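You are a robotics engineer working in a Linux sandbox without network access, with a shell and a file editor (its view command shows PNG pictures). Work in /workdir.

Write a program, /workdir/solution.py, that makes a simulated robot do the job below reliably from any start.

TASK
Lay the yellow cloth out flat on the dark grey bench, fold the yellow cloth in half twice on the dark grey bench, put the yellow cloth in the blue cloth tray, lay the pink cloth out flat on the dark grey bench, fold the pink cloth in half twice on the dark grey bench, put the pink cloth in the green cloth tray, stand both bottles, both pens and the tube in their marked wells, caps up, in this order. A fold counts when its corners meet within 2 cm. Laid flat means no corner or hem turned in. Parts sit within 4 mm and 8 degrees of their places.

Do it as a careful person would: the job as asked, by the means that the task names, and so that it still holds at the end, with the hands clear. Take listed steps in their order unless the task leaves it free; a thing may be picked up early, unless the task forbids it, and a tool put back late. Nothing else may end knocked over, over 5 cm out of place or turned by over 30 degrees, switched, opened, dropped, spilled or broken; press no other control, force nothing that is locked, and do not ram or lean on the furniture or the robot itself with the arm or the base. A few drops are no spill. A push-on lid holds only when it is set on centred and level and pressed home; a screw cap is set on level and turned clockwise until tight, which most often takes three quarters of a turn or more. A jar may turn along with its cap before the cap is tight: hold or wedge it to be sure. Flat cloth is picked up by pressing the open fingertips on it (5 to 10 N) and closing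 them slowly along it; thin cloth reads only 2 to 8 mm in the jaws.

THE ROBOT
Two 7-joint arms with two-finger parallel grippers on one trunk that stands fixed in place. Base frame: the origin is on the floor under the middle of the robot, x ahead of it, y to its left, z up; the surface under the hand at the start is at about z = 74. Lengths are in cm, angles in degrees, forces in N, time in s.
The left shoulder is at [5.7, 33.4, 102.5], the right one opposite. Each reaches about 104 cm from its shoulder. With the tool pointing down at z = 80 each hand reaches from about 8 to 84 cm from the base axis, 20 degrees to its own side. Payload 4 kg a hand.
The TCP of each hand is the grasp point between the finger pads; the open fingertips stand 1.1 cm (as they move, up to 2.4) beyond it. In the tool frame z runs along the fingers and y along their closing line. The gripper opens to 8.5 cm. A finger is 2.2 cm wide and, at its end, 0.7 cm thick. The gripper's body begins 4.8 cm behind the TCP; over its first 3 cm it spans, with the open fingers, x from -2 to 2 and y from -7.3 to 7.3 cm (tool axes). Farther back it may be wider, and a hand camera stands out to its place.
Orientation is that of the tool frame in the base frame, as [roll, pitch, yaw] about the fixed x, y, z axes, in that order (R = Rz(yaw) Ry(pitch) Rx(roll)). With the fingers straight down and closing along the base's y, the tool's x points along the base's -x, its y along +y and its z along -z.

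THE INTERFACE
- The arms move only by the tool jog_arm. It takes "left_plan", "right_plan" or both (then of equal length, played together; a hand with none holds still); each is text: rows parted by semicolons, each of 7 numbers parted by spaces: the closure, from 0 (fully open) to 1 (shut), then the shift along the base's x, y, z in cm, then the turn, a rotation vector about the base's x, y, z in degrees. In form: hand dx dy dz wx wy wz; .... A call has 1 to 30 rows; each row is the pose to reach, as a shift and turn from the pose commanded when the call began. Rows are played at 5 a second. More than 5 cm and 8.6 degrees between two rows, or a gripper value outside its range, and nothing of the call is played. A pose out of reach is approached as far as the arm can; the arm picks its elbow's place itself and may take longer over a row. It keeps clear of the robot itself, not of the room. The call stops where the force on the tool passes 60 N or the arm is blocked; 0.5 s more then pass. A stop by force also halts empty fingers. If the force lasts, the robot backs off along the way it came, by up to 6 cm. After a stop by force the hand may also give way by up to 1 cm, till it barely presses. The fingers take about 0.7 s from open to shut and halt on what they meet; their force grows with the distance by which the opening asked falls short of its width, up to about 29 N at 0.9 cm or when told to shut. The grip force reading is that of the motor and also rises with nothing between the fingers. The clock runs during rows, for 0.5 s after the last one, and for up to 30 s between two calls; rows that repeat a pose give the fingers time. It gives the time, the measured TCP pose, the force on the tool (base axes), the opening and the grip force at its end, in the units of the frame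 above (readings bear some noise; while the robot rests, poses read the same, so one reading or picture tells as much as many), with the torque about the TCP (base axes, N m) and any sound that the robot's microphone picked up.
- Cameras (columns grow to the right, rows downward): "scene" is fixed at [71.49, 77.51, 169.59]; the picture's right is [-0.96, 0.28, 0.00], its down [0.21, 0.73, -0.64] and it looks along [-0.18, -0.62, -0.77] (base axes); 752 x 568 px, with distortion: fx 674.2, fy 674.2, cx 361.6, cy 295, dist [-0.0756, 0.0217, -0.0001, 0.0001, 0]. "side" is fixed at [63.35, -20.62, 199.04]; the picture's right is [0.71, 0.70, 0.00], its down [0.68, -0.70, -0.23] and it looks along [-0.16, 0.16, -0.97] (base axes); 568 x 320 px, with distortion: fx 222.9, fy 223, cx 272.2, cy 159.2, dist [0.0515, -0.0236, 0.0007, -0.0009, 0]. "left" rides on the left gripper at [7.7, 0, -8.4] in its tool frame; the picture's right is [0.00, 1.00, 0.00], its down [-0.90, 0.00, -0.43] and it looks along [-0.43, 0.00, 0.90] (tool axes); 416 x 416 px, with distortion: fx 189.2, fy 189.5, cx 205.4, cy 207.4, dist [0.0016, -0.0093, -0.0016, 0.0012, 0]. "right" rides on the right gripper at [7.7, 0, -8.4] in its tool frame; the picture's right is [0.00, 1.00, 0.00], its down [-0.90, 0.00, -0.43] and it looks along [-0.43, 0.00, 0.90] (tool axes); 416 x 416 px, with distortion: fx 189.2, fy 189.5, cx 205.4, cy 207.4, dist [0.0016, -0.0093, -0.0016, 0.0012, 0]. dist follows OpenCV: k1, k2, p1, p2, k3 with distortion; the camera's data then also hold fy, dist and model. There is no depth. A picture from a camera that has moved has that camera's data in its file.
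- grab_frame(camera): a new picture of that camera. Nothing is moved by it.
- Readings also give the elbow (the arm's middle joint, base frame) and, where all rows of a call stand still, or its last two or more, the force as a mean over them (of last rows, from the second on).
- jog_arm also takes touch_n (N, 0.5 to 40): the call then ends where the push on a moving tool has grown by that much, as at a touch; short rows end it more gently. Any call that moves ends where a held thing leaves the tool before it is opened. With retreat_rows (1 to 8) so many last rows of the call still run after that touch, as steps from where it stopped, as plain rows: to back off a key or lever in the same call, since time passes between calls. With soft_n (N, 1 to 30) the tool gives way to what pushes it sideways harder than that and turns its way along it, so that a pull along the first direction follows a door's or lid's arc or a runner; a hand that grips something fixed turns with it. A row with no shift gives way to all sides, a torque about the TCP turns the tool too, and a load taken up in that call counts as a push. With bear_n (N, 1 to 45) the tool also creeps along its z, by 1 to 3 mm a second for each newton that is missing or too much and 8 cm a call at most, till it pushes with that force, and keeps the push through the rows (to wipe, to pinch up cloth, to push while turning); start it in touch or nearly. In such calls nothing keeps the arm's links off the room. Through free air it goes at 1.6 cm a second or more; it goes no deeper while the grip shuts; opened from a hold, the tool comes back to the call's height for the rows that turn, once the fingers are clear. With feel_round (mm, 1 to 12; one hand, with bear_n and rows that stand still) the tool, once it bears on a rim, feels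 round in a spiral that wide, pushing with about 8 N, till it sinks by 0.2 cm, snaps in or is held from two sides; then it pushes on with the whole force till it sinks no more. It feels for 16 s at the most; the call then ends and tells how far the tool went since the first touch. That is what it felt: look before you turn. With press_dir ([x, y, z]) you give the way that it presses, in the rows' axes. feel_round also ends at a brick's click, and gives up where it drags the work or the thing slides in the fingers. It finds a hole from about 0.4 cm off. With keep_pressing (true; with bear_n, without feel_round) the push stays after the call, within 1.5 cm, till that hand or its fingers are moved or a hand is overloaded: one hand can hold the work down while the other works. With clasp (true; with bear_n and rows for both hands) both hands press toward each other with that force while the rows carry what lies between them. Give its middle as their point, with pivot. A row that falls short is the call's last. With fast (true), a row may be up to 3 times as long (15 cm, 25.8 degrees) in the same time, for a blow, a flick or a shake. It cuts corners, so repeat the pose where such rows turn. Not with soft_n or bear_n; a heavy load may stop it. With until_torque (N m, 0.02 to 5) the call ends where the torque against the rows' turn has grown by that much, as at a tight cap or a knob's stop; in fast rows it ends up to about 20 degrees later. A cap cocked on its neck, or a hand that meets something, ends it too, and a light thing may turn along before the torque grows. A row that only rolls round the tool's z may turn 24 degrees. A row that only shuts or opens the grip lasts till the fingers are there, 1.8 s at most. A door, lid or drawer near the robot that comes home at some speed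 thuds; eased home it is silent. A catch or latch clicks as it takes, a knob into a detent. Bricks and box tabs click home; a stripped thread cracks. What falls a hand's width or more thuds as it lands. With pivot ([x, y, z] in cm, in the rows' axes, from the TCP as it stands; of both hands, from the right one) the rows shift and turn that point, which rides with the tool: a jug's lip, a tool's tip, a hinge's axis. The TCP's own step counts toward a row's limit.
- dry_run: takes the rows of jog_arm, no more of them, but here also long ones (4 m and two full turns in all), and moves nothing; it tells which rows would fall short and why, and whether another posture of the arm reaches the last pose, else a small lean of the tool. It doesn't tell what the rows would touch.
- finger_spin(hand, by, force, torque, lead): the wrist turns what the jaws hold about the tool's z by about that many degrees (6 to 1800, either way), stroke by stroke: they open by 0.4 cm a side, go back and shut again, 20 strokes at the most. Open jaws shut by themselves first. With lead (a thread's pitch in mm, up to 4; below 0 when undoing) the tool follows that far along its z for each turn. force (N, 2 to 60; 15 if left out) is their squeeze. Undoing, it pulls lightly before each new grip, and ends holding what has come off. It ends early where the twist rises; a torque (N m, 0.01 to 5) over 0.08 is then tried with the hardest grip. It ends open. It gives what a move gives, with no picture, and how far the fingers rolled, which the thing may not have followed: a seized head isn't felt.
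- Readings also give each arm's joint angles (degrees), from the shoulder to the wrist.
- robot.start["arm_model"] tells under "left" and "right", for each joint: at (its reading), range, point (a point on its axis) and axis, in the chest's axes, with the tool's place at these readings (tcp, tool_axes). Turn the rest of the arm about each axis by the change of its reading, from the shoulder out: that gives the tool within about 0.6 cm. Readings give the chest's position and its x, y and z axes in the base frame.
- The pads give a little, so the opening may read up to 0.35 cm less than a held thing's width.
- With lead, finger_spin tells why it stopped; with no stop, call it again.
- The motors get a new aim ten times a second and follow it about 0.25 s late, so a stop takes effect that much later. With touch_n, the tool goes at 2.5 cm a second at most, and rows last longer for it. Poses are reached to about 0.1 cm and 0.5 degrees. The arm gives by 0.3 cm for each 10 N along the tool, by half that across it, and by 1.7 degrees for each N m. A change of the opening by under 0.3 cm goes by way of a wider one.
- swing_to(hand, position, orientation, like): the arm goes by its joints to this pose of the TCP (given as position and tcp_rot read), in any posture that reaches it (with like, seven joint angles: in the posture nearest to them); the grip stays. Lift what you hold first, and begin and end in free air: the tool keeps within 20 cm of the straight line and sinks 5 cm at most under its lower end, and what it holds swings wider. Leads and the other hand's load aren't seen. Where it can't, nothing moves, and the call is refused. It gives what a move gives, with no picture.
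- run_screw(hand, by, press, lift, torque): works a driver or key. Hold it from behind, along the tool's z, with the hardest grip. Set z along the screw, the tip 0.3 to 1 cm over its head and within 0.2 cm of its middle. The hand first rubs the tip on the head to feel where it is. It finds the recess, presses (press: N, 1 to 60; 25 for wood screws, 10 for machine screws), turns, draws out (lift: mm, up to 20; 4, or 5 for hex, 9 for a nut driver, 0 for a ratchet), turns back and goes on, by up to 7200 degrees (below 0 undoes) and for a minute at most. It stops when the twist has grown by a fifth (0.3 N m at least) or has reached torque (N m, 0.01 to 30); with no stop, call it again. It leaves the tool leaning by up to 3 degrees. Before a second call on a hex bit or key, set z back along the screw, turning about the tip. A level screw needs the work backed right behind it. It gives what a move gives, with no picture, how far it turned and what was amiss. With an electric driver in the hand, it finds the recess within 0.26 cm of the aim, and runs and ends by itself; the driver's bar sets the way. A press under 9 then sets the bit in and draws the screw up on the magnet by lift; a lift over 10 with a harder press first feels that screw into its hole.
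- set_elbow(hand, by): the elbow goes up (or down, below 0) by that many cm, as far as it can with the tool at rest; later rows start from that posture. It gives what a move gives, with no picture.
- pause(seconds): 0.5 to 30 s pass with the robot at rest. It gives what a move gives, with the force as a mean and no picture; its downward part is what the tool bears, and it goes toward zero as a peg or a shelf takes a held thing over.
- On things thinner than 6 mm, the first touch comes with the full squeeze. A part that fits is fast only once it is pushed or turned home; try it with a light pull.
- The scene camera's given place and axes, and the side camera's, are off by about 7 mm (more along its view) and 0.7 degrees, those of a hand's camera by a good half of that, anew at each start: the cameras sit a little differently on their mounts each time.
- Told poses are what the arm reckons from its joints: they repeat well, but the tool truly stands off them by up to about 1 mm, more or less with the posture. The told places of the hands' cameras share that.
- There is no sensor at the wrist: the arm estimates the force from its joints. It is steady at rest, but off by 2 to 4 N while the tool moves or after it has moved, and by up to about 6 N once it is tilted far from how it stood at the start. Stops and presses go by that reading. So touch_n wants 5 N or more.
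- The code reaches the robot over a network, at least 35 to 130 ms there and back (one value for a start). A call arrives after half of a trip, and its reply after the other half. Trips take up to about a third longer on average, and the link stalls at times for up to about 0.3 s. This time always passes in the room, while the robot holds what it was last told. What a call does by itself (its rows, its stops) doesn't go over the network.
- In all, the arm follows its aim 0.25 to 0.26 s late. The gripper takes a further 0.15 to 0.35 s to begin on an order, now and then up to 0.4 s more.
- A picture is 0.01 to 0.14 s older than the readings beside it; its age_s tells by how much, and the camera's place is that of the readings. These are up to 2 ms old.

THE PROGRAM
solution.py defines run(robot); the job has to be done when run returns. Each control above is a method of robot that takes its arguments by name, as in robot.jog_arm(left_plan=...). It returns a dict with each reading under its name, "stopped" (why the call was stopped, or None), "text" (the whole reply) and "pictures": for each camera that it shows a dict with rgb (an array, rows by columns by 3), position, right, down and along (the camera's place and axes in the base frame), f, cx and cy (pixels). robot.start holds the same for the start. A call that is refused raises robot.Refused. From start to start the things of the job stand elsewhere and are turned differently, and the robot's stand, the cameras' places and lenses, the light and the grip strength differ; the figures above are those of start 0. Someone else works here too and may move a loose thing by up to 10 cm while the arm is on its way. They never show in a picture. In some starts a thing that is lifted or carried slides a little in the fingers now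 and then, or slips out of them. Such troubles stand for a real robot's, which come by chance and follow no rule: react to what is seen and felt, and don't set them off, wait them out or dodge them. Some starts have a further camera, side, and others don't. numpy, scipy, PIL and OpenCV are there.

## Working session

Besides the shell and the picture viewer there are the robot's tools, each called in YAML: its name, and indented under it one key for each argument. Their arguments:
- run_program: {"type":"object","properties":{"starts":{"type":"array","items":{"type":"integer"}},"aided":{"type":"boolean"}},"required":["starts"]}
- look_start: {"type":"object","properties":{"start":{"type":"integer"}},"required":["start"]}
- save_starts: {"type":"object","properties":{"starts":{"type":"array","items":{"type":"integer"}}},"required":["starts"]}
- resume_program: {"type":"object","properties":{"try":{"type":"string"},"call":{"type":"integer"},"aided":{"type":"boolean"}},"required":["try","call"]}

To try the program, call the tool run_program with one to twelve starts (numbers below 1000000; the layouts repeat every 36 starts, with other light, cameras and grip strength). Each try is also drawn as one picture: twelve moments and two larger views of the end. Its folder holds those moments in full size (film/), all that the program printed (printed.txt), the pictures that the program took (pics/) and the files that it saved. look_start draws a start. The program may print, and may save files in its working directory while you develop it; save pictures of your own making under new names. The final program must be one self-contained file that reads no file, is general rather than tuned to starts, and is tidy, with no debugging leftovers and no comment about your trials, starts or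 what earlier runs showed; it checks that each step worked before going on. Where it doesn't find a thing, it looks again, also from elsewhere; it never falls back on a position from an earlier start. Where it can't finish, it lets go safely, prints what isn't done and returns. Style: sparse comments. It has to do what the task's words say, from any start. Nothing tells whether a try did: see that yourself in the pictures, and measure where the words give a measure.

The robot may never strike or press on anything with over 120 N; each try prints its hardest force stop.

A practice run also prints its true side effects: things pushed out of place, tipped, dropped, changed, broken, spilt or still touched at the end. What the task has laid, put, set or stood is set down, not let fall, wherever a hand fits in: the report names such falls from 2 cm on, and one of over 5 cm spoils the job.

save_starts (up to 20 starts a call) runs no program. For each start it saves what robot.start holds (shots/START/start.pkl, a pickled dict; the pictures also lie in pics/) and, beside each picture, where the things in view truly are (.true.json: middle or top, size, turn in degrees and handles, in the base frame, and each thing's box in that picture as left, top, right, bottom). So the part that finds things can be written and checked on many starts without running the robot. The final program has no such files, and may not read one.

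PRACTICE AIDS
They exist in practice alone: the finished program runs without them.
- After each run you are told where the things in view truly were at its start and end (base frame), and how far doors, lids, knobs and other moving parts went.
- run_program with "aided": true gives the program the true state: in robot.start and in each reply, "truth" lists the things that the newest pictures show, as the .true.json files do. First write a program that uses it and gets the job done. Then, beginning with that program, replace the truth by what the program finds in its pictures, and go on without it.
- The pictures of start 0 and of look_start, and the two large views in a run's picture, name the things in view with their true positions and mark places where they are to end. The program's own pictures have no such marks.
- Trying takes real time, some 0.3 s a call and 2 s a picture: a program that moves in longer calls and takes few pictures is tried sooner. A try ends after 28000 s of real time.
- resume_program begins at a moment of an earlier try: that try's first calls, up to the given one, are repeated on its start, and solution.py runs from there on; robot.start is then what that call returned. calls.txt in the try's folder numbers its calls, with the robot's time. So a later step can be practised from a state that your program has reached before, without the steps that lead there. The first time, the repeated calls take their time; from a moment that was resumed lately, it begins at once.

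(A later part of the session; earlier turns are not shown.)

```bash
cd /workdir && cat src/10_core.py src/20_view.py
```

```text
"""Flattens and folds two cloths, lays them in their trays and stands the cleaning kit in its block."""
import itertools
import math
from collections import Counter, namedtuple
from functools import cached_property, partial

import cv2
import numpy as np
from scipy.optimize import least_squares, minimize
from scipy.spatial.transform import Rotation
import time, pickle  #D
T0, LIMIT = time.time(), 58  #D
LOG = open("log.txt", "w", buffering=1)  #D
def log(*a): print(*[np.round(x, 2).tolist() if isinstance(x, (np.ndarray, float)) else x for x in a], file=LOG)  #D

BENCH = 74.0
HANDS = ("left", "right")
SIDE = {"left": 1, "right": -1}
OTHER = {"left": "right", "right": "left"}
SHOULDER = {"left": np.array([5.7, 33.4, 102.5]), "right": np.array([5.7, -33.4, 102.5])}
UPPER_ARM, FOREARM, WRIST = 42.08, 31.45, 30.95
NEAR, REACH = 25.5, 70.5
JAW = 8.5
UP = np.array([0.0, 0.0, 1.0])


class Trouble(Exception):
    """A step that could not be done."""


def unit(v):
    v = np.asarray(v, float)
    return v / max(np.linalg.norm(v), 1e-9)


def norm(v):
    return float(np.linalg.norm(v))


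def heading(angle):
    return np.array([math.cos(math.radians(angle)), math.sin(math.radians(angle))])


def bearing(v):
    return math.degrees(math.atan2(v[1], v[0]))


def across(v):
    return np.array([-v[1], v[0]])


def at(xy, z):
    return np.array([xy[0], xy[1], z], float)


def wrap(angle, near=0.0, period=360.0):
    return (angle - near + period / 2) % period - period / 2 + near


def closure(width):
    return float(np.clip(1 - width / JAW, 0, 1))


# ---------------------------------------------------------------- motion

class Pose(namedtuple("Pose", "p yaw lean grip")):
    """TCP place; yaw 0 has the camera toward the robot; lean is where the fingers point, in degrees from down."""

    @property
    def axes(self):
        tilt = Rotation.from_rotvec([self.lean[1], -self.lean[0], 0], degrees=True)
        return (tilt * Rotation.from_euler("z", self.yaw, degrees=True)).as_matrix() @ np.diag([-1.0, 1.0, -1.0])

    @property
    def wrist(self):
        return self.p - WRIST * self.axes[:, 2]

    def spheres(self):
        """Rough shape of the hand and wrist: middles and radii."""
        half = JAW * (1 - self.grip) / 2
        finger = [(0.55, half + 0.4, 1.2, 0.75), (-0.55, half + 0.4, 1.2, 0.75), (0, half + 0.7, -0.8, 1.2),
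                  (0, half + 1.3, -3.4, 1.6), (0, 2.8 + half * 0.55, -6.8, 2.2)]
        shape = np.array([(x, side * y, z, r) for x, y, z, r in finger for side in (1, -1)] + [
            (0, 0, -6.8, 2.2), (0, 0, -10.5, 4.2), (7.7, 0, -9.7, 2.8), (5, 0, -14, 2), (-4.5, 0, -15, 2.6), (0, 0, -17, 4.8),
            (0, 0, -23, 6.3), (0, 0, -30, 7)])
        return np.column_stack([self.p + shape[:, :3] @ self.axes.T, shape[:, 3]])

    def but(self, **changes):
        return self._replace(**{k: np.array(v, float) if k in ("p", "lean") else v for k, v in changes.items()})

    def shifted(self, by):
        return self.but(p=self.p + by)

    def close_to(self, other):
        return norm(self.p - other.p) < 1 and norm(self.axes - other.axes) < 0.15

    def toward(self, other, part):
        return Pose(*(a + part * (b - a) for a, b in zip(self, other)))


def pose(p, yaw, lean=(0, 0), grip=0.0):
    return Pose(np.array(p, float), float(yaw), np.array(lean, float), grip)


def pose_from(hand, p, axes, grip):
    z = axes[:, 2]
    lean = unit(z[:2]) * math.degrees(math.acos(np.clip(-z[2], -1, 1)))
    upright = Rotation.from_rotvec([-lean[1], lean[0], 0], degrees=True).apply(axes[:, 0])
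    return pose(p, wrap(bearing(-upright), 146 * SIDE[hand]), lean, grip)


def gap(first, second):
    """Least distance between two sets of spheres."""
    if not len(first) or not len(second):
        return math.inf
    return float((np.linalg.norm(first[:, None, :3] - second[:, :3], axis=-1) - first[:, 3:] - second[:, 3]).min())


def arm(hand, q):
    """Spheres along the arm, with the elbow as high as it goes."""
    line = q.wrist - SHOULDER[hand]
    along = unit(line)
    part = min((UPPER_ARM ** 2 - FOREARM ** 2 + line @ line) / (2 * norm(line)), UPPER_ARM)
    elbow = SHOULDER[hand] + part * along + math.sqrt(UPPER_ARM ** 2 - part ** 2) * unit(UP - along[2] * along)
    middles = np.concatenate([np.linspace(SHOULDER[hand], elbow, 11), np.linspace(elbow, q.wrist, 11)[1:]])
    return np.column_stack([middles, np.interp(range(21), [7, 10, 13], [4.5, 7, 4.5])])


def clearances(poses):
    """The room between the two hands, and between the two arms."""
    return gap(*(poses[h].spheres() for h in HANDS)), gap(*(arm(h, poses[h]) for h in HANDS))


def in_reach(hand, q):
    return NEAR <= norm(q.wrist - SHOULDER[hand]) <= REACH


def reaching(hand, q):
    """The pose, leaned away from the shoulder or toward it as far as its place needs."""
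    out = unit((q.p - SHOULDER[hand])[:2]) * (-1 if norm(q.wrist - SHOULDER[hand]) < NEAR else 1)
    for extra in range(0, 60, 2):
        leaned = q.but(lean=q.lean + extra * out)
        if in_reach(hand, leaned):
            break
    return leaned


def overlooking(hand, xy, height, yaw):
    """The hand above a place or, if that is too far, nearer the shoulder and pointing at it."""
    out = unit(xy - SHOULDER[hand][:2])
    for lean in range(0, 60, 2):
        q = pose(at(xy - height * math.tan(math.radians(lean)) * out, BENCH + height), yaw, lean * out)
        if norm(q.wrist - SHOULDER[hand]) <= REACH:
            break
    return q


def resting(hand):
    return pose([38, 36 * SIDE[hand], BENCH + 30], 150 * SIDE[hand])


class Rig:
    """The two arms and their cameras."""

    def __init__(self, robot):
        self.robot = robot
        self.now = dict(robot.start)
        self.grip = {h: closure(self.width(h)) for h in HANDS}
        self.mount = {h: np.zeros(6) for h in HANDS}
        self.grey = dict.fromkeys(HANDS)
        self.truth = robot.start.get("truth")  #D
        self.calls = 0  #D

    def width(self, hand):
        return self.now[hand + "_gripper_width"]

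    def force(self, hand):
        return np.array(self.now[hand + "_force"], float)

    def pose(self, hand):
        axes = Rotation.from_euler("xyz", self.now[hand + "_tcp_rot"], degrees=True).as_matrix()
        return pose_from(hand, self.now[hand + "_position"], axes, self.grip[hand])

    def call(self, control, **arguments):
        t0 = time.time()  #D
        if t0 - T0 > LIMIT * 60: raise self.robot.Refused("time")  #D
        self.calls += 1  #D
        reply = getattr(self.robot, control)(**arguments)
        self.now.update(reply)
        self.truth = reply.get("truth") or self.truth  #D
        if control != "dry_run": log("#%d" % self.calls, control[:4], "%.0fs t=%.1f" % (time.time() - t0, self.now["clock"]), *[" ".join([h[0], *("%.1f" % v for v in self.pose(h).p), "y%.0f" % self.pose(h).yaw, "l%.0f,%.0f" % tuple(self.pose(h).lean), "F%.0f,%.0f,%.0f" % tuple(self.force(h)), "w%.2f/%.0f" % (self.width(h), self.now[h + "_grip_force"])]) for h in HANDS if h + "_plan" in arguments or h == arguments.get("hand")], arguments.get("camera", ""), {k: v for k, v in arguments.items() if k not in ("left_plan", "right_plan", "camera")} or "", (reply.get("stopped") or "")[:200])  #D
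        return reply

    def look(self, hand):
        picture = self.call("grab_frame", camera=hand)["pictures"][hand]
        return View(picture, hand, self.mount[hand], self.grey[hand])

    def plan_text(self, hand, poses):
        start = self.pose(hand)
        turns = Rotation.from_matrix([q.axes @ start.axes.T for q in poses]).as_rotvec(degrees=True)
        return "; ".join(" ".join("%.3f" % v for v in (q.grip, *(q.p - start.p), *turn)) for q, turn in zip(poses, turns))

    def play(self, rows, **options):
        """Runs each hand's poses as rows; tells why they were stopped, if they were."""
        for first in range(0, max(map(len, rows.values())), 30):
            part = {h: poses[first:first + 30] for h, poses in rows.items()}
            plans = {h + "_plan": self.plan_text(h, poses) for h, poses in part.items()}
            self.grip.update({h: poses[-1].grip for h, poses in part.items()})
            reply = self.call("jog_arm", **plans, **options)
            if reply["stopped"]:
                return reply["stopped"]
            if "out of reach" in reply["text"]: log("SHORT", [l[:200] for l in reply["text"].split("\n") if "out of reach" in l], [(self.now[h + "_joint angles"], self.now[h + "_elbow"]) for h in part])  #D
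            if "out of reach" in reply["text"] and not all(self.pose(h).close_to(poses[-1]) for h, poses in part.items()):
                return "a pose is out of reach"
        return None

    def rows_for(self, ways, step, turn_step=7.8):
        ways = {h: w if isinstance(w, list) else [w] for h, w in ways.items()}
        rows = {h: [] for h in ways}
        last = {h: self.pose(h) for h in ways}
        for i in range(max(map(len, ways.values()))):
            goal = {h: w[min(i, len(w) - 1)] for h, w in ways.items()}
            count = 1
            for h, q in goal.items():
                turn = abs(q.yaw - last[h].yaw) + 0.3 * norm(q.lean - last[h].lean), norm(q.lean - last[h].lean)
                count = max(count, math.ceil(norm(q.p - last[h].p) / step), math.ceil(math.hypot(*turn) / turn_step))
            for h, q in goal.items():
                rows[h] += [last[h].toward(q, (j + 1) / count) for j in range(count)]
            last = goal
        return rows

    def can_follow(self, hand, way):
        rows = self.rows_for({hand: way}, 40, 40)[hand]
        try:
            reply = self.call("dry_run", **{hand + "_plan": self.plan_text(hand, rows)})
        except self.robot.Refused as refusal:
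            log("dry refused", str(refusal)[:150])  #D
            return False
        if any("fall short" in key for key in reply): log("dry", len(rows), reply["text"][:170])  #D
        return not any("fall short" in key for key in reply)

    def move(self, ways, step=4.5, hold=0, **options):
        """Takes each hand through its waypoints, the hands in step with each other."""
        return self.play({h: r + r[-1:] * hold for h, r in self.rows_for(ways, step).items()}, **options)

    def withdraw(self, ways, step=2.5):
        """A move away from what was held, taken up again where it ends because that has left the fingers."""
        rows = self.rows_for(ways, step)
        hand = next(iter(rows))
        for _ in range(3):
            if not self.play(rows):
                return
            done = int(np.argmin([norm(q.p - self.pose(hand).p) for q in rows[hand]]))
            rows = {h: poses[done:] for h, poses in rows.items()}

    def settle(self, hand):
        """Swings the arm into the posture with the elbow up and the wrist in the middle of its range."""
        here = self.pose(hand)
        if here.p[2] < BENCH + 25:
            self.move({hand: reaching(hand, here.but(p=at(here.p, BENCH + 28)))})
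        q = pose([42, 26 * SIDE[hand], BENCH + 32], 90 * SIDE[hand])
        orientation = Rotation.from_matrix(q.axes).as_euler("xyz", degrees=True)
        self.call("swing_to", hand=hand, position=q.p.tolist(), orientation=orientation.tolist(), like=[-20, 22, -45, 88, 15, 80, 56])

    def travel(self, goals):
        """Goes through free air, round the other hand if it is in the way."""
        for h in goals:
            if abs(self.now[h + "_joint angles"][6] + SIDE[h] * self.pose(h).yaw - 146) > 150:
                self.settle(h)
        here = {h: self.pose(h) for h in HANDS}

        def route(spread, rise):
            ways = {}
            for h, goal in goals.items():
                top = max(here[h].p[2], goal.p[2], BENCH + rise) if rise else BENCH + 17
                wide = [q.but(p=at(q.p[:2] + spread * unit((q.p - other.p)[:2]), max(q.p[2], top)))
                        for q, other in ((here[h], here[OTHER[h]]), (goal, goals.get(OTHER[h], here[OTHER[h]])))]
                ways[h] = [reaching(h, q) for q in wide] + [goal] if spread else [goal]
            return ways

        def clearance(ways):
            rows = self.rows_for(ways, 4.5)
            count = len(next(iter(rows.values())))
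            return min(min(clearances({h: rows[h][i] if h in rows else here[h] for h in HANDS})) for i in range(count))

        routes = [route(spread, rise) for spread, rise in ((0, 0), (4, 0), (9, 0), (4, 17), (9, 17), (15, 17), (15, 30))]
        ways = next((r for r in routes if clearance(r) > 0.5), None) or max(routes, key=clearance)
        for retry in ((7, 0), None, (12, 20), None):
            stopped = self.move(ways)
            if not stopped:
                return
            for h in () if retry else HANDS:
                self.settle(h)
            here = {h: self.pose(h) for h in HANDS}
            ways = route(*retry or (5, 0))
        raise Trouble(f"an arm could not get to its place: {stopped}")

    def thing(self, name):  #D
        tr = self.truth.get("things", self.truth) if isinstance(self.truth, dict) else self.truth  #D
        return next((t for t in tr or [] if t["name"] == name and "centre" in t), None)  #D


# ---------------------------------------------------------------- pictures

CAMERA = np.array([7.7, 0.0, -8.4])
CLEAR_ROWS = 232
MAP_CORNER, MAP_SHAPE, CELL = np.array([12.0, -66.0]), (470, 660), 0.2
# Hue range and least saturation, once the bench is made neutral grey.
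COLOURS = {
    "yellow": (41, 60, 0.42), "pink": (-26, -2, 0.24), "red": (-4, 14, 0.42), "orange": (26, 46, 0.34),
    "green": (105, 165, 0.2), "blue": (205, 232, 0.3),
}


class View:
    """A hand camera's picture, with the camera's mounting error taken out."""

    def __init__(self, picture, hand, mount, usual_grey=None):
        self.picture, self.hand, self.usual_grey = picture, hand, usual_grey
        self.rgb = picture["rgb"]
        self.focal = np.array([picture["f"], picture.get("fy", picture["f"])])
        self.middle = np.array([picture["cx"], picture["cy"]])
        self.dist = np.array(picture.get("dist", np.zeros(5)), float)
        self.shades = {}
        self.remount(mount)

    def remount(self, mount):
        told = np.array([self.picture[k] for k in ("right", "down", "along")], float).T
        self.place = np.array(self.picture["position"], float) + told @ mount[:3]
        self.axes = told @ Rotation.from_rotvec(mount[3:], degrees=True).as_matrix()

    def project(self, points):
        d = (np.asarray(points, float) - self.place) @ self.axes
        x, y = (d[..., i] / np.maximum(d[..., 2], 1e-3) for i in (0, 1))
        k1, k2, p1, p2, _ = self.dist
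        r = np.minimum(x * x + y * y, 3.0)
        gain = 1 + k1 * r + k2 * r * r
        u = x * gain + 2 * p1 * x * y + p2 * (r + 2 * x * x)
        v = y * gain + p1 * (r + 2 * y * y) + 2 * p2 * x * y
        return np.stack([u, v], -1) * self.focal + self.middle

    def rays(self, pixels):
        plain = ((np.asarray(pixels, float).reshape(-1, 2) - self.middle) / self.focal)[:, None]
        xy = cv2.undistortPoints(plain, np.eye(3), self.dist)[:, 0]
        return np.column_stack([xy, np.ones(len(xy))]) @ self.axes.T

    def on_level(self, pixels, z):
        rays = self.rays(pixels)
        return (self.place + rays * ((z - self.place[2]) / rays[:, 2:]))[:, :2]

    def read(self, image, points):
        """The image at a grid of points in space, and which of them it shows."""
        uv = self.project(points).astype(np.float32)
        seen = (uv.min(-1) > 2) & (uv[..., 0] < image.shape[1] - 3) & (uv[..., 1] < CLEAR_ROWS)
        return cv2.remap(image, uv[..., 0], uv[..., 1], cv2.INTER_LINEAR), seen

    def from_above(self, image, z):
        """The image as a map of the level z (rows along x, columns along y), and where it shows that level."""
        points = MAP_CORNER + CELL * np.moveaxis(np.indices(MAP_SHAPE), 0, -1)
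        return self.read(image, np.dstack([points, np.full(MAP_SHAPE, z)]))

    @cached_property
    def clear(self):
        """The pixels that the open fingers don't cover."""
        rows, columns = np.indices(self.rgb.shape[:2])
        return (rows < CLEAR_ROWS) | ((rows < 315) & (np.abs(columns - self.middle[0]) < 22))

    @cached_property
    def smoothed(self):
        return cv2.GaussianBlur(self.rgb.astype(np.float32), (0, 0), 0.6)

    @cached_property
    def grey(self):
        """The bench's colour in this picture."""
        pixels = np.argwhere(np.ones((CLEAR_ROWS // 4, self.rgb.shape[1] // 4))) * 4
        places, samples = self.on_level(pixels[:, ::-1], BENCH), self.smoothed[pixels[:, 0], pixels[:, 1]]
        if self.usual_grey is None:
            dull = np.ptp(samples, axis=1) < 0.33 * samples.max(1)
        else:
            tints = samples / self.usual_grey
            dull = (np.ptp(tints, axis=1) < 0.18 * tints.max(1)) & (tints.max(1) < 1.5)
            if dull.sum() < 300:
                return self.usual_grey
        central = dull & (np.abs(places - [58, 0]) < [26, 38]).all(1)
        samples = samples[central if central.sum() > 300 else dull]
        low, high = np.percentile(samples.sum(1), [20, 50])
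        return samples[(samples.sum(1) >= low) & (samples.sum(1) <= high)].mean(0)

    @cached_property
    def hsv(self):
        """Hue, saturation and brightness, with the bench as neutral grey of brightness 1."""
        return cv2.cvtColor(self.smoothed / self.grey, cv2.COLOR_RGB2HSV)

    def shade(self, colour):
        """From 1 where a pixel has the colour to -1 where it has not."""
        if colour not in self.shades:
            hue, saturation, light = np.moveaxis(self.hsv, -1, 0)
            if colour == "white":
                fit = np.minimum((light - 1.55) / 0.3, (0.3 - saturation) / 0.1)
            elif colour == "black":
                fit = np.minimum((0.72 - light) / 0.15, (0.45 - saturation) / 0.1)
            else:
                low, high, least = COLOURS[colour]
                inside = (high - low) / 2 - np.abs(wrap(hue - (low + high) / 2))
                fit = np.minimum(np.minimum(inside / 2, (saturation - least) / 0.12), (light - 0.3) / 0.1)
            self.shades[colour] = np.clip(fit, -1, 1).astype(np.float32)
        return self.shades[colour]


def blend(views, images, z):
    """Mean map of the level z over the views that show each place; -1 where none does."""
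    maps = [view.from_above(image, z) for view, image in zip(views, images)]
    count = sum(seen.astype(np.float32) for _, seen in maps)
    return np.where(count > 0, sum(image * seen for image, seen in maps) / np.maximum(count, 1), -1), count > 0


def blobs(mask):
    """The mask's connected pieces, largest first."""
    count, labels, stats, _ = cv2.connectedComponentsWithStats(mask.astype(np.uint8))
    return (labels == i for i in sorted(range(1, count), key=lambda i: -stats[i, cv2.CC_STAT_AREA]))


def outline(mask):
    contours = cv2.findContours(mask.astype(np.uint8), cv2.RETR_EXTERNAL, cv2.CHAIN_APPROX_NONE)[0]
    return max(contours, key=len)[:, 0, ::-1]


def calibrate(views):
    """The camera's offset from its told place that makes the rays to like marks in the views meet."""
    z = BENCH + 1
    maps = []
    for view in views:
        light = np.log(view.rgb.astype(np.float32).mean(2) + 10)
        light, seen = view.from_above(light, z)
        detail = cv2.GaussianBlur(light, (0, 0), 1) - cv2.GaussianBlur(light, (0, 0), 12)
        maps.append((np.clip(128 + 110 * detail, 0, 255).astype(np.uint8), cv2.erode(seen.astype(np.uint8), np.ones((21, 21)))))
    pairs = []
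    for i, j in itertools.permutations(range(len(views)), 2):
        (first, seen_first), (second, seen_second) = maps[i], maps[j]
        marks = cv2.goodFeaturesToTrack(first, 120, 0.03, 6, mask=seen_first & seen_second, blockSize=7)
        if marks is None:
            continue
        there, found, misfit = cv2.calcOpticalFlowPyrLK(first, second, marks, None, winSize=(13, 13), maxLevel=2)
        back = cv2.calcOpticalFlowPyrLK(second, first, there, None, winSize=(13, 13), maxLevel=2)[0]
        good = (found[:, 0] == 1) & (np.linalg.norm(back - marks, axis=-1)[:, 0] < 0.4) & (misfit[:, 0] < 12)
        if good.any():
            places = [np.column_stack([MAP_CORNER + CELL * m[good, 0, ::-1], np.full(good.sum(), z)]) for m in (marks, there)]
            pairs.append((views[i], views[i].project(places[0]), views[j], views[j].project(places[1])))

    def misses(mount):
        for view in views:
            view.remount(mount)
        gaps = [mount / 0.25 * 0.05]
        for first, pixels, second, others in pairs:
            rays, base = first.rays(pixels), second.place - first.place
            normal = np.cross(rays, base)
            other = second.rays(others)
            gap = np.sum(normal * other, 1) / np.linalg.norm(normal, axis=1) / np.linalg.norm(other, axis=1)
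            gaps.append(gap * (second.place[2] - z))
        return np.concatenate(gaps)

    mount = np.zeros(6)
    for scale in (0.3, 0.1, 0.05):
        mount = least_squares(misses, mount, loss="cauchy", f_scale=scale).x
    for view in views:
        view.remount(mount)
    left = misses(mount)  #D
    log("mount", mount, "marks", len(left), "median gap", float(np.median(np.abs(left))))  #D
    return mount
```

```bash
cd /workdir && cat src/30_shape.py && sed -n 1,330p src/40_cloth.py
```

```text
# ---------------------------------------------------------------- cloth outlines

CLOTH = 27.5
HALF = CLOTH / 2
Corner = namedtuple("Corner", "xy index edges runs")


class Patch:
    """A cloth's outline and creases, as it lies on the bench."""

    def __init__(self, views, colour, z, mask, seen):
        self.views, self.colour, self.level = views, colour, z
        cells = outline(mask)
        self.mask = cv2.fillPoly(np.zeros(MAP_SHAPE, np.uint8), [cells[:, ::-1].copy()], 1)
        self.rim = MAP_CORNER + CELL * cells
        self.area = float(self.mask.sum()) * CELL ** 2
        self.middle = MAP_CORNER + CELL * np.argwhere(self.mask).mean(0)
        self.whole = not (cv2.dilate(self.mask, np.ones((5, 5))) > seen).any()
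        self.depth = CELL * cv2.distanceTransform(self.mask, cv2.DIST_L2, 5)
        self.slopes, count = np.zeros((2, *MAP_SHAPE)), np.zeros(MAP_SHAPE)
        for view in views:
            light, shown = view.from_above(np.log(view.hsv[..., 2] + 0.05), z)
            shown = cv2.erode((shown & (view.from_above(view.shade(colour), z)[0] > 0)).astype(np.uint8), np.ones((7, 7)))
            self.slopes += np.array(np.gradient(cv2.GaussianBlur(light, (0, 0), 1.5))) / CELL * shown
            count += shown
        self.slopes /= np.maximum(count, 1)

    @staticmethod
    def sample(image, points):
        cells = np.clip(np.round((np.asarray(points) - MAP_CORNER) / CELL).astype(int), 0, np.array(MAP_SHAPE) - 1)
        return image[..., cells[..., 0], cells[..., 1]]

    def slopes_round(self, xy, radius):
        offsets = np.argwhere(np.ones((21, 21))) / 10 - 1
        return self.sample(self.slopes, xy + radius * offsets[np.hypot(*offsets.T) <= 1])

    def roughness(self, xy, radius=3.2):
        return float(np.percentile(np.hypot(*self.slopes_round(xy, radius)), 90))

    def over_creases(self, xy):
        """The direction that crosses the creases round a place."""
        slopes = self.slopes_round(xy, 3.5)
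        return np.linalg.eigh(slopes @ slopes.T)[1][:, 1]

    def walk(self, index, way):
        """Rim points from one on, in one direction."""
        return self.rim[(index + way * np.arange(len(self.rim) // 2)) % len(self.rim)]

    @cached_property
    def corners(self):
        """The square corners of the rim, each with the directions and lengths of its two straight edges."""
        ahead, behind = np.roll(self.rim, -12, 0) - self.rim, np.roll(self.rim, 12, 0) - self.rim
        bend = np.sum(ahead * behind, 1) / np.linalg.norm(ahead, axis=1).clip(0.1) / np.linalg.norm(behind, axis=1).clip(0.1)
        convex = self.sample(self.mask, self.rim + (ahead + behind) / 3) > 0
        found = []
        for i in np.flatnonzero(convex & (bend > -0.5) & (bend == np.max([np.roll(bend, k) for k in range(-10, 11)], axis=0))):
            lines, runs = [], []
            for way in (1, -1):
                points = self.walk(i, way)
                near = points[5:30].astype(np.float32)
                along = cv2.fitLine(near, cv2.DIST_L2, 0, 0.01, 0.01)[:2, 0].astype(float)
                lines.append((along * np.sign(along @ (near[-1] - near[0])), near.mean(0)))
                ends = range(10, len(points), 2)
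                stray = (np.abs((points[:n] - points[0]) @ across(unit(points[n] - points[0]))).max() for n in ends)
                last = next((n for n, s in zip(ends, stray) if s > 0.55 + 0.02 * n * CELL), ends[-1])
                runs.append(norm(points[last - 4] - points[0]))
            edges = [along for along, _ in lines]
            if abs(edges[0] @ edges[1]) < 0.3 and min(runs) > 3.5:
                xy = np.linalg.solve([across(e) for e in edges], [across(e) @ on for e, on in lines])
                if norm(xy - self.rim[i]) < 1.0 and all(norm(xy - c.xy) > 2 for c in found):
                    found.append(Corner(xy, int(i), edges, runs))
        for k, xy in enumerate(self.quad if self.dent < 0.9 else ()):  # a tip that is turned in hides its corner
            i = int(np.argmin(np.linalg.norm(self.rim - xy, axis=1)))
            hems = sorted((self.quad[j % 4] - xy for j in (k - 1, k + 1)), key=lambda hem: -unit(hem) @ (self.walk(i, 1)[30] - xy))
            if norm(self.rim[i] - xy) < 2.4 and abs(unit(hems[0]) @ unit(hems[1])) < 0.15 and all(norm(xy - c.xy) > 3 for c in found):
                found.append(Corner(xy, i, [unit(hem) for hem in hems], [norm(hem) for hem in hems]))
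        return found

    @cached_property
    def quad(self):
        """Corners of the four straight lines that fit the rim best."""
        box = cv2.boxPoints(cv2.minAreaRect(self.rim.astype(np.float32))).astype(float)
        for _ in range(2):
            lines = []
            for a, b in zip(box, np.roll(box, -1, 0)):
                along, normal = unit(b - a), across(unit(b - a))
                t, off = (self.rim - a) @ along, (self.rim - a) @ normal
                near = self.rim[(t > 2) & (t < norm(b - a) - 2) & (np.abs(off) < 2.5)]
                if len(near) > 10:
                    fit = cv2.fitLine(near.astype(np.float32), cv2.DIST_L1, 0, 0.01, 0.01)[:, 0].astype(float)
                    normal, a = across(fit[:2]), fit[2:]
                lines.append((normal, normal @ a))
            pairs = [(lines[k - 1], lines[k]) for k in range(4)]
            if min(abs(across(p[0]) @ q[0]) for p, q in pairs) < 0.7:
                break
            box = np.array([np.linalg.solve([p[0], q[0]], [p[1], q[1]]) for p, q in pairs])
        return box

    @cached_property
    def sides(self):
        return np.linalg.norm(np.roll(self.quad, -1, 0) - self.quad, axis=1)

    @cached_property
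    def middles(self):
        return (self.quad + np.roll(self.quad, -1, 0)) / 2

    @cached_property
    def partings(self):
        """How far the rim and its four straight lines part at most: along the sides, and at the corners too."""
        border = np.concatenate([np.linspace(a, b, 100) for a, b in zip(self.quad, np.roll(self.quad, -1, 0))])
        apart = np.linalg.norm(border[:, None] - self.rim, axis=-1)
        gaps = np.concatenate([apart.min(1), apart.min(0)])
        from_corner = np.linalg.norm(np.concatenate([border, self.rim])[:, None] - self.quad, axis=-1).min(1)
        return float(gaps[from_corner > 3.5].max(initial=0)), float(gaps.max())

    @property
    def dent(self):
        return self.partings[0]

    def spans(self, length, width, slack, dent, notch):
        """Whether the outline is a neat rectangle of this size."""
        sides = np.roll(self.sides, int(self.sides[::2].sum() < self.sides[1::2].sum()))
        return self.whole and np.abs(sides - [length, width] * 2).max() < slack and self.dent < dent and self.partings[1] < notch

    def notch(self, corner, hems):
        """Where the two hems near a corner would meet, and how far the cloth falls short of that place."""
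        normals, offsets = [across(hem) for hem in hems], []
        for hem, normal in zip(hems, normals):
            along, off = (self.rim - corner) @ hem, (self.rim - corner) @ normal
            near = off[(along > 3) & (along < 8) & (np.abs(off) < 1.5)]
            if len(near) < 10:
                return None
            offsets.append(np.median(near))
        meeting = corner + np.linalg.solve(normals, offsets)
        return meeting, float(((self.rim - meeting) @ unit(hems[0] + hems[1])).min())


def find_patch(views, colour, z):
    shade, seen = blend(views, [v.shade(colour) for v in views], z)
    mask = cv2.morphologyEx((shade > 0).astype(np.uint8), cv2.MORPH_CLOSE, np.ones((3, 3)))
    mask = next(blobs(cv2.morphologyEx(mask, cv2.MORPH_OPEN, np.ones((2, 2)), anchor=(0, 0)) & mask), None)
    return Patch(views, colour, z, mask, seen) if mask is not None and mask.sum() * CELL ** 2 > 60 else None


# ---------------------------------------------------------------- cloth handling

# Openings of the jaws: for an exact ridge in flat cloth, and for any grip.
NARROW, PINCH = 4.5, 6.0
YAWS = (-12, 258)
HIGH = BENCH + 13
SMOOTH = 0.13
FROM_HEM, FROM_SIDE = 3.9, 1.8
EAR, LEAST_EAR = 1.39, 0.85
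BOTH_LAYERS = 0.28
PRESS = {"bear_n": 8, "press_dir": [0, 0, -1]}
# The fingertips' way (along, above the bench) as they lay down two hanging halves, whose hems must brush the bench first.
LANDING = [(-25, 15), (-25, 13.1), (-13.5, 10.6), (-8.5, 6), (-4.5, 1.4), (-3, 0.8), (0, 0.8)]
Spot = namedtuple("Spot", "xy closings flat span", defaults=[PINCH])
Ear = namedtuple("Ear", "corner out size")


def tip_length(width):
    return float(np.interp(width, [0, 3.2, 5, 6, JAW], [2.57, 2.5, 2.25, 2.05, 1.2]))


def touching(xy, yaw, lean, width, level=BENCH):
    """The pose whose fingertips just touch the level at xy."""
    angle = math.radians(norm(lean))
    tip = tip_length(width)
    z = level + tip * math.cos(angle) + 1.1 * math.sin(angle)
    return pose(at(xy - tip * math.sin(angle) * unit(lean), z), yaw, lean, closure(width))


def by_tip(q, xy, height):
    """The pose, shifted so that the middle between its fingertips is at this height over xy."""
    return q.but(p=at(xy, BENCH + height) - tip_length(JAW * (1 - q.grip)) * q.axes[:, 2])


def slanted(xy, height, way, lean, width):
    """The right hand pointing against the way, with the edge of its lower fingertip at this height over xy."""
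    q = pose(np.zeros(3), wrap(bearing(way) - 90, -180, 180), -lean * way, closure(width))
    side, angle = width / 2 + 0.7, math.radians(lean)
    return by_tip(q, xy - side * math.cos(angle) * way, height + side * math.sin(angle))


def yaw_range(hand):
    return sorted(SIDE[hand] * y for y in YAWS)


def yaws_for(hand, closing):
    low, high = yaw_range(hand)
    return np.arange(low + (bearing(closing) - 90 - low) % 180, high, 180)


def turned(poses, angle, middle=None):
    """The hands turned as one about their middle, and moved to another."""
    own = np.mean([q.p for q in poses.values()], axis=0)
    spin = Rotation.from_euler("z", angle, degrees=True).as_matrix()
    return {h: q.but(p=(own if middle is None else middle) + spin @ ((q.p - own) * [1, 1, 0]), lean=spin[:2, :2] @ q.lean,
                     yaw=float(np.clip(q.yaw + angle, *yaw_range(h)))) for h, q in poses.items()}


def line_of(poses):
    return (poses["left"].p - poses["right"].p)[:2]


class Cloths:
    """Flattening and folding in the free part of the bench beside the trays."""

    def __init__(self, rig):
        self.rig = rig
        self.centre, self.near_edge, self.rims = None, None, None
        self.obstacles = np.zeros((0, 4))
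        self.random = np.random.default_rng(0)
        self.led, self.best, self.stale = np.zeros(2), 0, 0
        self.doubted, self.folds = np.zeros(2), 0

    def observe(self, colour, around=None, level=BENCH + 0.2):
        around = self.centre if around is None else around
        self.colour = colour  #D
        patch = None
        for attempt, shift in enumerate([(0, 0), (0, 0), (20, 0), (0, 20), (0, -24), (22, -24)]):
            middle = patch.middle if patch else around + shift
            yaws = {h: 180 * SIDE[h] if attempt else self.rig.pose(h).yaw for h in HANDS}
            self.rig.travel({h: overlooking(h, middle + [0, 12.5 * SIDE[h]], 33, yaws[h]) for h in HANDS})
            patch = find_patch([self.rig.look(h) for h in HANDS], colour, level)
            if patch: self.report(patch, colour)  #D
            if patch and (patch.whole or attempt >= 2):
                return patch
        raise Trouble(f"the {colour} cloth was not found")

    def report(self, patch, colour):  #D
        t = self.rig.thing(colour + " cloth")  #D
        c = np.array(t["own_corners"]) if t else np.zeros((4, 3))  #D
        log("SEEN", colour, "area %.0f" % patch.area, "notch", patch.partings[1], np.round(patch.sides, 1), "dent", patch.dent, "whole" if patch.whole else "CUT", "FLAT" if patch.spans(CLOTH, CLOTH, 1.0, 0.7, 3.3) else "", "TRUE", t and t["lies_open"], t and t["top_z"], np.round(np.linalg.norm(c - np.roll(c, -1, 0), axis=1), 1), "at", c.tolist())  #D
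        pickle.dump((self.rig.calls, colour, patch.rim, c), open("seen.pkl", "ab"))  #D

    def crowded(self, patch):
        """Whether something other than this cloth shows in the free space."""
        places = MAP_CORNER + CELL * np.moveaxis(np.indices(MAP_SHAPE), 0, -1)
        free = (np.abs(places - self.centre - [0, 1.5]) < [18, 17]).all(-1) & (cv2.dilate(patch.mask, np.ones((21, 21))) == 0)
        for colour in COLOURS.keys() - {patch.colour}:
            shade = blend(patch.views, [v.shade(colour) for v in patch.views], BENCH + 1)[0]
            if (free & (shade > 0.3)).sum() * CELL ** 2 > 4:
                log("CROWDED", colour, places[free & (shade > 0.3)].mean(0), (free & (shade > 0.3)).sum() * CELL ** 2)  #D
                return True
        return False

    def find_ear(self, patch):
        """Looks at each corner from outside, where a tip that stands up shows too; gives the one that lacks most."""
        ears = []
        sides = np.argsort(patch.quad[:, 1]).reshape(2, 2)
        for pair in zip(*(sorted(side, key=lambda k: patch.quad[k, 0]) for side in sides[::-1])):
            goals = {}
            for h, k in zip(HANDS, pair):
                q = pose(np.zeros(3), 90 * SIDE[h], (0, -25 * SIDE[h]))
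                eye = at(patch.quad[k] + 10 * unit(patch.quad[k] - patch.middle), BENCH + 23)
                goals[h] = reaching(h, q.but(p=eye - q.axes @ CAMERA))
            self.rig.travel(goals)
            for h, k in zip(HANDS, pair):
                hems = [unit(patch.quad[j % 4] - patch.quad[k]) for j in (k - 1, k + 1)]
                seen = find_patch([self.rig.look(h)], patch.colour, BENCH + 0.1)
                notches = [*filter(None, (p.notch(patch.quad[k], hems) for p in (seen, patch) if p)), (patch.quad[k], 0)]
                corner, size = notches[0][0], max(size for _, size in notches)
                ears.append(Ear(corner, -unit(hems[0] + hems[1]), size))
                t = self.rig.thing(patch.colour + " cloth"); c = np.array(t["own_corners"]) if t else np.zeros((4, 3)); j = np.linalg.norm(c[:, :2] - corner, axis=1).argmin()  #D
                log("CORNER", j, corner, "size", size, "true in", float((corner - c[j, :2]) @ ears[-1].out), "side", float((corner - c[j, :2]) @ across(ears[-1].out)), "z", c[j, 2] - 74.1)  #D
        worst = max(ears, key=lambda ear: ear.size)
        return worst if worst.size > LEAST_EAR else None

    # ---- choosing grips

    def grip_options(self, hand, spot):
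        """Ways to put the open fingertips on a spot, with what each costs."""
        options = []
        leans = range(-32, 33, 8) if spot.flat else range(-48, 49, 8)
        for rank, closing in enumerate(spot.closings):
            for yaw, lean in itertools.product(yaws_for(hand, closing), leans):
                q = touching(spot.xy, yaw, lean * across(closing), spot.span)
                if in_reach(hand, q) and in_reach(hand, q.shifted([0, 0, 5])) and gap(q.spheres(), self.obstacles) > 0.7:
                    off = abs(yaw - 146 * SIDE[hand])
                    options.append((0.4 * rank + abs(lean) / 14 + (lean / 30) ** 2 + off / 110 + max(0, off - 100) / 20, q))
        return sorted(options, key=lambda option: option[0])[:24]

    def pair_plan(self, spots, goal):
        """The cheapest poses for both hands that stay clear of each other, also while their line turns to the goal."""
        turn = wrap(goal - bearing(spots["left"].xy - spots["right"].xy))
        if abs(turn) > 95:
            return math.inf, None

        def moments(plan):
            yield from (turned(plan, part * turn) for part in (0, 0.5, 1))
            yield from ({**plan, h: plan[h].shifted([0, 0, up])} for h in HANDS if not spots[h].flat for up in (5, 11))

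        options = [[(cost + abs(q.yaw + turn - np.clip(q.yaw + turn, *yaw_range(h))) / 20, q)
                    for cost, q in self.grip_options(h, spots[h])] for h in HANDS]
        pairs = [(a + b, {"left": p, "right": q}) for (a, p), (b, q) in itertools.product(*options)]
        least, best = math.inf, None
        for cost, plan in sorted(pairs, key=lambda pair: pair[0]):
            if cost < least and min(clearances(plan)) > 0.7:
                hands, arms = np.min([clearances(moment) for moment in moments(plan)], axis=0)
                cost += max(0, 2 - hands) + 0.5 * max(0, 6 - arms)
                if min(hands, arms) > 0.7 and cost < least:
                    least, best = cost, plan
        return least + abs(turn) / 90, best

    def best_pair(self, candidates):
        """Poses and spots for the cheapest of (cost, spot, spot) that the hands can do."""
        least, best = math.inf, (None, None)
        for cost, a, b in sorted(candidates, key=lambda c: c[0])[:16]:
            for spots in ({"left": a, "right": b}, {"left": b, "right": a}):
                if cost + 0.5 < least:
                    effort, plan = self.pair_plan(spots, 90)
                    if cost + effort / 2 < least:
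                        least, best = cost + effort / 2, (plan, spots)
        return best

    @staticmethod
    def fold_spot(patch, xy):
        over = bearing(patch.over_creases(xy))
        return Spot(xy, [heading(over + a) for a in (0, 30, -30, 60, -60, 90)], False)

    @staticmethod
    def hem_spot(patch, xy, inward):
        """A spot for a flat pinch across a hem, if the cloth is smooth there and both fingers are on it."""
        xy = xy + FROM_HEM * inward
        if patch.roughness(xy) < SMOOTH and patch.sample(patch.depth, [xy + 3.3 * inward, xy - 2.8 * inward]).min() > 0.3:
            return Spot(xy, [inward], True, NARROW)
        return None

    def corner_spot(self, patch, corner, side):
        along = corner.edges[side]
        inward = across(along) * np.sign(across(along) @ corner.edges[1 - side])
        return self.hem_spot(patch, corner.xy + FROM_SIDE * along, inward)

    def hem_grips(self, patch):
        """Pairs of spots at both ends of a whole hem."""
        for a, b in itertools.permutations(patch.corners, 2):
            along = unit(b.xy - a.xy)
            length = norm(b.xy - a.xy)
            if CLOTH - 2.3 < length < CLOTH + 1.5 and a.edges[0] @ along > 0.88 and b.edges[1] @ along < -0.88:
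                spots = self.corner_spot(patch, a, 0), self.corner_spot(patch, b, 1)
                if all(spots):
                    yield abs(length - CLOTH) - 3 + 15 * sum(patch.roughness(s.xy) for s in spots), *spots

    def corner_grips(self, patch):
        """Pairs of a spot at a free corner and one far along its hem."""
        for corner, side in itertools.product(patch.corners, (0, 1)):
            turn = np.sign(across(corner.edges[side]) @ corner.edges[1 - side])
            first = self.corner_spot(patch, corner, side)
            points = patch.walk(corner.index, 1 - 2 * side)
            apart = np.linalg.norm(points - corner.xy, axis=1)
            for distance in np.arange(min(25.5, apart.max() - 0.5), 13, -1.5) if first else ():
                xy = points[np.argmax(apart > distance)]
                inward = turn * across(unit(xy - corner.xy))
                cost = 0.25 * (26 - distance) + 15 * patch.roughness(first.xy) + self.random.uniform(0, 0.5)
                second = distance < corner.runs[side] - 1 and self.hem_spot(patch, xy, inward)
                if second:
                    yield cost + 15 * patch.roughness(second.xy), first, second
                elif patch.sample(patch.depth, xy + 3 * inward) > 1.2:
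                    yield cost + 1.9 + 0.4 * max(0, distance - corner.runs[side]), first, self.fold_spot(patch, xy + 3 * inward)

    def heap_grips(self, patch):
        """Pairs of spots on the folds, far apart and to one side of the cloth."""
        ring = MAP_CORNER + CELL * outline(patch.depth > min(2.8, 0.7 * patch.depth.max()))
        spots = [self.fold_spot(patch, xy) for xy in ring[::10]]
        for a, b in itertools.combinations(spots, 2):
            apart = norm(a.xy - b.xy)
            aside = abs((patch.middle - a.xy) @ across(unit(b.xy - a.xy)))
            if apart > 11.5:
                yield 0.25 * max(0, 20 - apart) - 0.25 * aside + self.random.uniform(0, 1), a, b

    def choose(self, patch):
        """Hems come first; the edge that was held last may be turned under; another line and chance help out of a rut."""
        def weighed(candidates):
            for cost, a, b in candidates:
                ahead = unit((a.xy + b.xy) / 2 - patch.middle) @ self.led
                again = abs(unit(a.xy - b.xy)[1]) * min(self.stale, 2)
                yield cost + max(ahead, 0) + again + self.random.uniform(0, 0.8 * self.stale), a, b

        plan, spots = self.best_pair(weighed([*self.hem_grips(patch), *self.corner_grips(patch)]))
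        return (plan, spots) if plan else self.best_pair(weighed(self.heap_grips(patch)))

    def rim_beside(self, x):
        """How far the trays come toward the free space near x."""
        distance = np.abs(self.rims[:, 0] - x)
        return self.rims[distance < distance.min() + 9, 1].max()

    def runway(self, poses, first, goal_x):
        """The clear stretch on which the hands can lean most as they lay a fold down: their ways, its direction, the lean."""
        tips = {h: (q.p + tip_length(0) * q.axes[:, 2])[:2] for h, q in poses.items()}
        offsets = {h: (tips[h] - tips[OTHER[h]]) / 2 for h in HANDS}
        if first:
            choices = [(np.array([x + 8 * sign, self.centre[1] + 1]), np.array([sign, 0.0])) for x in range(36, 60, 2) for sign in (1, -1)]
        else:
            choices = [(np.array([x, self.rim_beside(x) + 13]), np.array([0.0, -1.0])) for x in range(34, 64, 2)]
        best = math.inf, None
        for (end, way), lean in itertools.product(choices, (28, 21, 14, 7, 0)):
            cost = (28 - lean) / 7 + abs(end[0] - 7 * way[0] - goal_x) / 12
            swept = np.array([(*(end + d * way + part * offsets["left"]), BENCH + 1, 0.5) for d in range(-26, 3, 2)
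                              for part in np.linspace(-1, 1, 13) * (1 + 2 / norm(offsets["left"]))])
            cost += 10 * max(0, 0.5 - gap(swept, self.obstacles)) + 3 * max(0, self.near_edge + 1 - swept[:, 0].min())
            if cost < best[0]:
                ways = {h: [by_tip(q.but(lean=q.lean - lean * way, grip=1.0), end + offsets[h] + d * way, z) for d, z in LANDING]
                        for h, q in poses.items()}
                cost += max(0, 3 - min(clearances({h: ways[h][i] for h in HANDS})[1] for i in (0, -1)))
                if cost < best[0] and all(in_reach(h, q) and gap(q.spheres(), self.obstacles) > 0.5 for h in HANDS for q in ways[h]):
                    best = cost, (ways, way, lean)
                    self.chosen = cost, end, way, lean  #D
        if not best[1]:
            raise Trouble("there is no room for a fold")
        log("RUNWAY", *self.chosen)  #D
        return best[1]

    # ---- moves

    def holds(self, hand):
        return self.rig.grip[hand] > 0.9 and self.rig.width(hand) > 0.09

    def hover(self, plan):
        self.rig.travel({h: reaching(h, q.but(p=at(q.p, HIGH))) for h, q in plan.items()})

    def tighten(self, hands):
        weak = [h for h in hands if self.holds(h) and self.rig.now[h + "_grip_force"] < 14]
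        if weak:
            self.rig.play({h: [self.rig.pose(h).but(grip=g) for g in (0.948, 1.0, 1.0)] for h in weak})

    def shut(self, hands, rows, **options):
        rig = self.rig
        rig.play({h: [rig.pose(h).but(grip=g) for g in (*np.linspace(rig.grip[h], 0.985, rows + 1)[1:], 0.948, 1.0)] for h in hands}, **options)
        self.tighten(hands)

    def press(self, hands):
        self.rig.play({h: [self.rig.pose(h)] * 6 for h in hands}, **PRESS)

    def pinch(self, plan, doubled=False):
        """Presses the open fingertips on flat cloth and draws them shut; two layers are let free before the last of it."""
        rig = self.rig
        rig.move({h: [q.shifted([0, 0, 4]), q.shifted([0, 0, 0.8])] for h, q in plan.items()})
        self.press(plan)
        if doubled:
            rig.play({h: [rig.pose(h).but(grip=closure(w)) for w in (*np.linspace(NARROW, 1.3, 9)[1:], 1.3)] for h in plan}, **PRESS)
            rig.play({h: [rig.pose(h).shifted([0, 0, 0.4])] * 2 for h in plan})
            self.shut(plan, 3)
        else:
            self.shut(plan, 8, **PRESS)

    def pluck(self, plan, heights):
        """Takes only the topmost folds, so that no pile is crushed; goes deeper while the fingers stay empty."""
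        rig = self.rig
        for height in heights:
            rig.move({h: [rig.pose(h).but(grip=q.grip), q.shifted([0, 0, 6]), q.shifted([0, 0, height])] for h, q in plan.items()})
            self.shut(plan, 4)
            rig.move({h: rig.pose(h).shifted([0, 0, 3.5]) for h in plan}, step=2)
            plan = {h: q for h, q in plan.items() if not self.holds(h)}
            if not plan:
                return
        rig.play({h: [rig.pose(h).but(grip=q.grip)] * 2 for h, q in plan.items()})
        self.pinch(plan)

    def take(self, patch, plan, spots, doubled=False):
        """Grips the spots; tells whether each hand got hold of cloth."""
        rig = self.rig
        flat = {h: q for h, q in plan.items() if spots[h].flat}
        if flat:
            self.pinch(flat, doubled)
            missed = {h: q.but(grip=min(q.grip, closure(NARROW + 0.7))) for h, q in flat.items() if not self.holds(h)}
            if missed and not doubled:
                rig.move({h: [rig.pose(h).shifted([0, 0, 2.5]), q.shifted([0, 0, 3])] for h, q in missed.items()}, hold=2)
                self.pinch(missed)
        if len(flat) < len(plan) and all(self.holds(h) for h in flat):
            self.pluck({h: q for h, q in plan.items() if h not in flat}, (3.0, 1.9, 0.9)[patch.area > 290:])
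```

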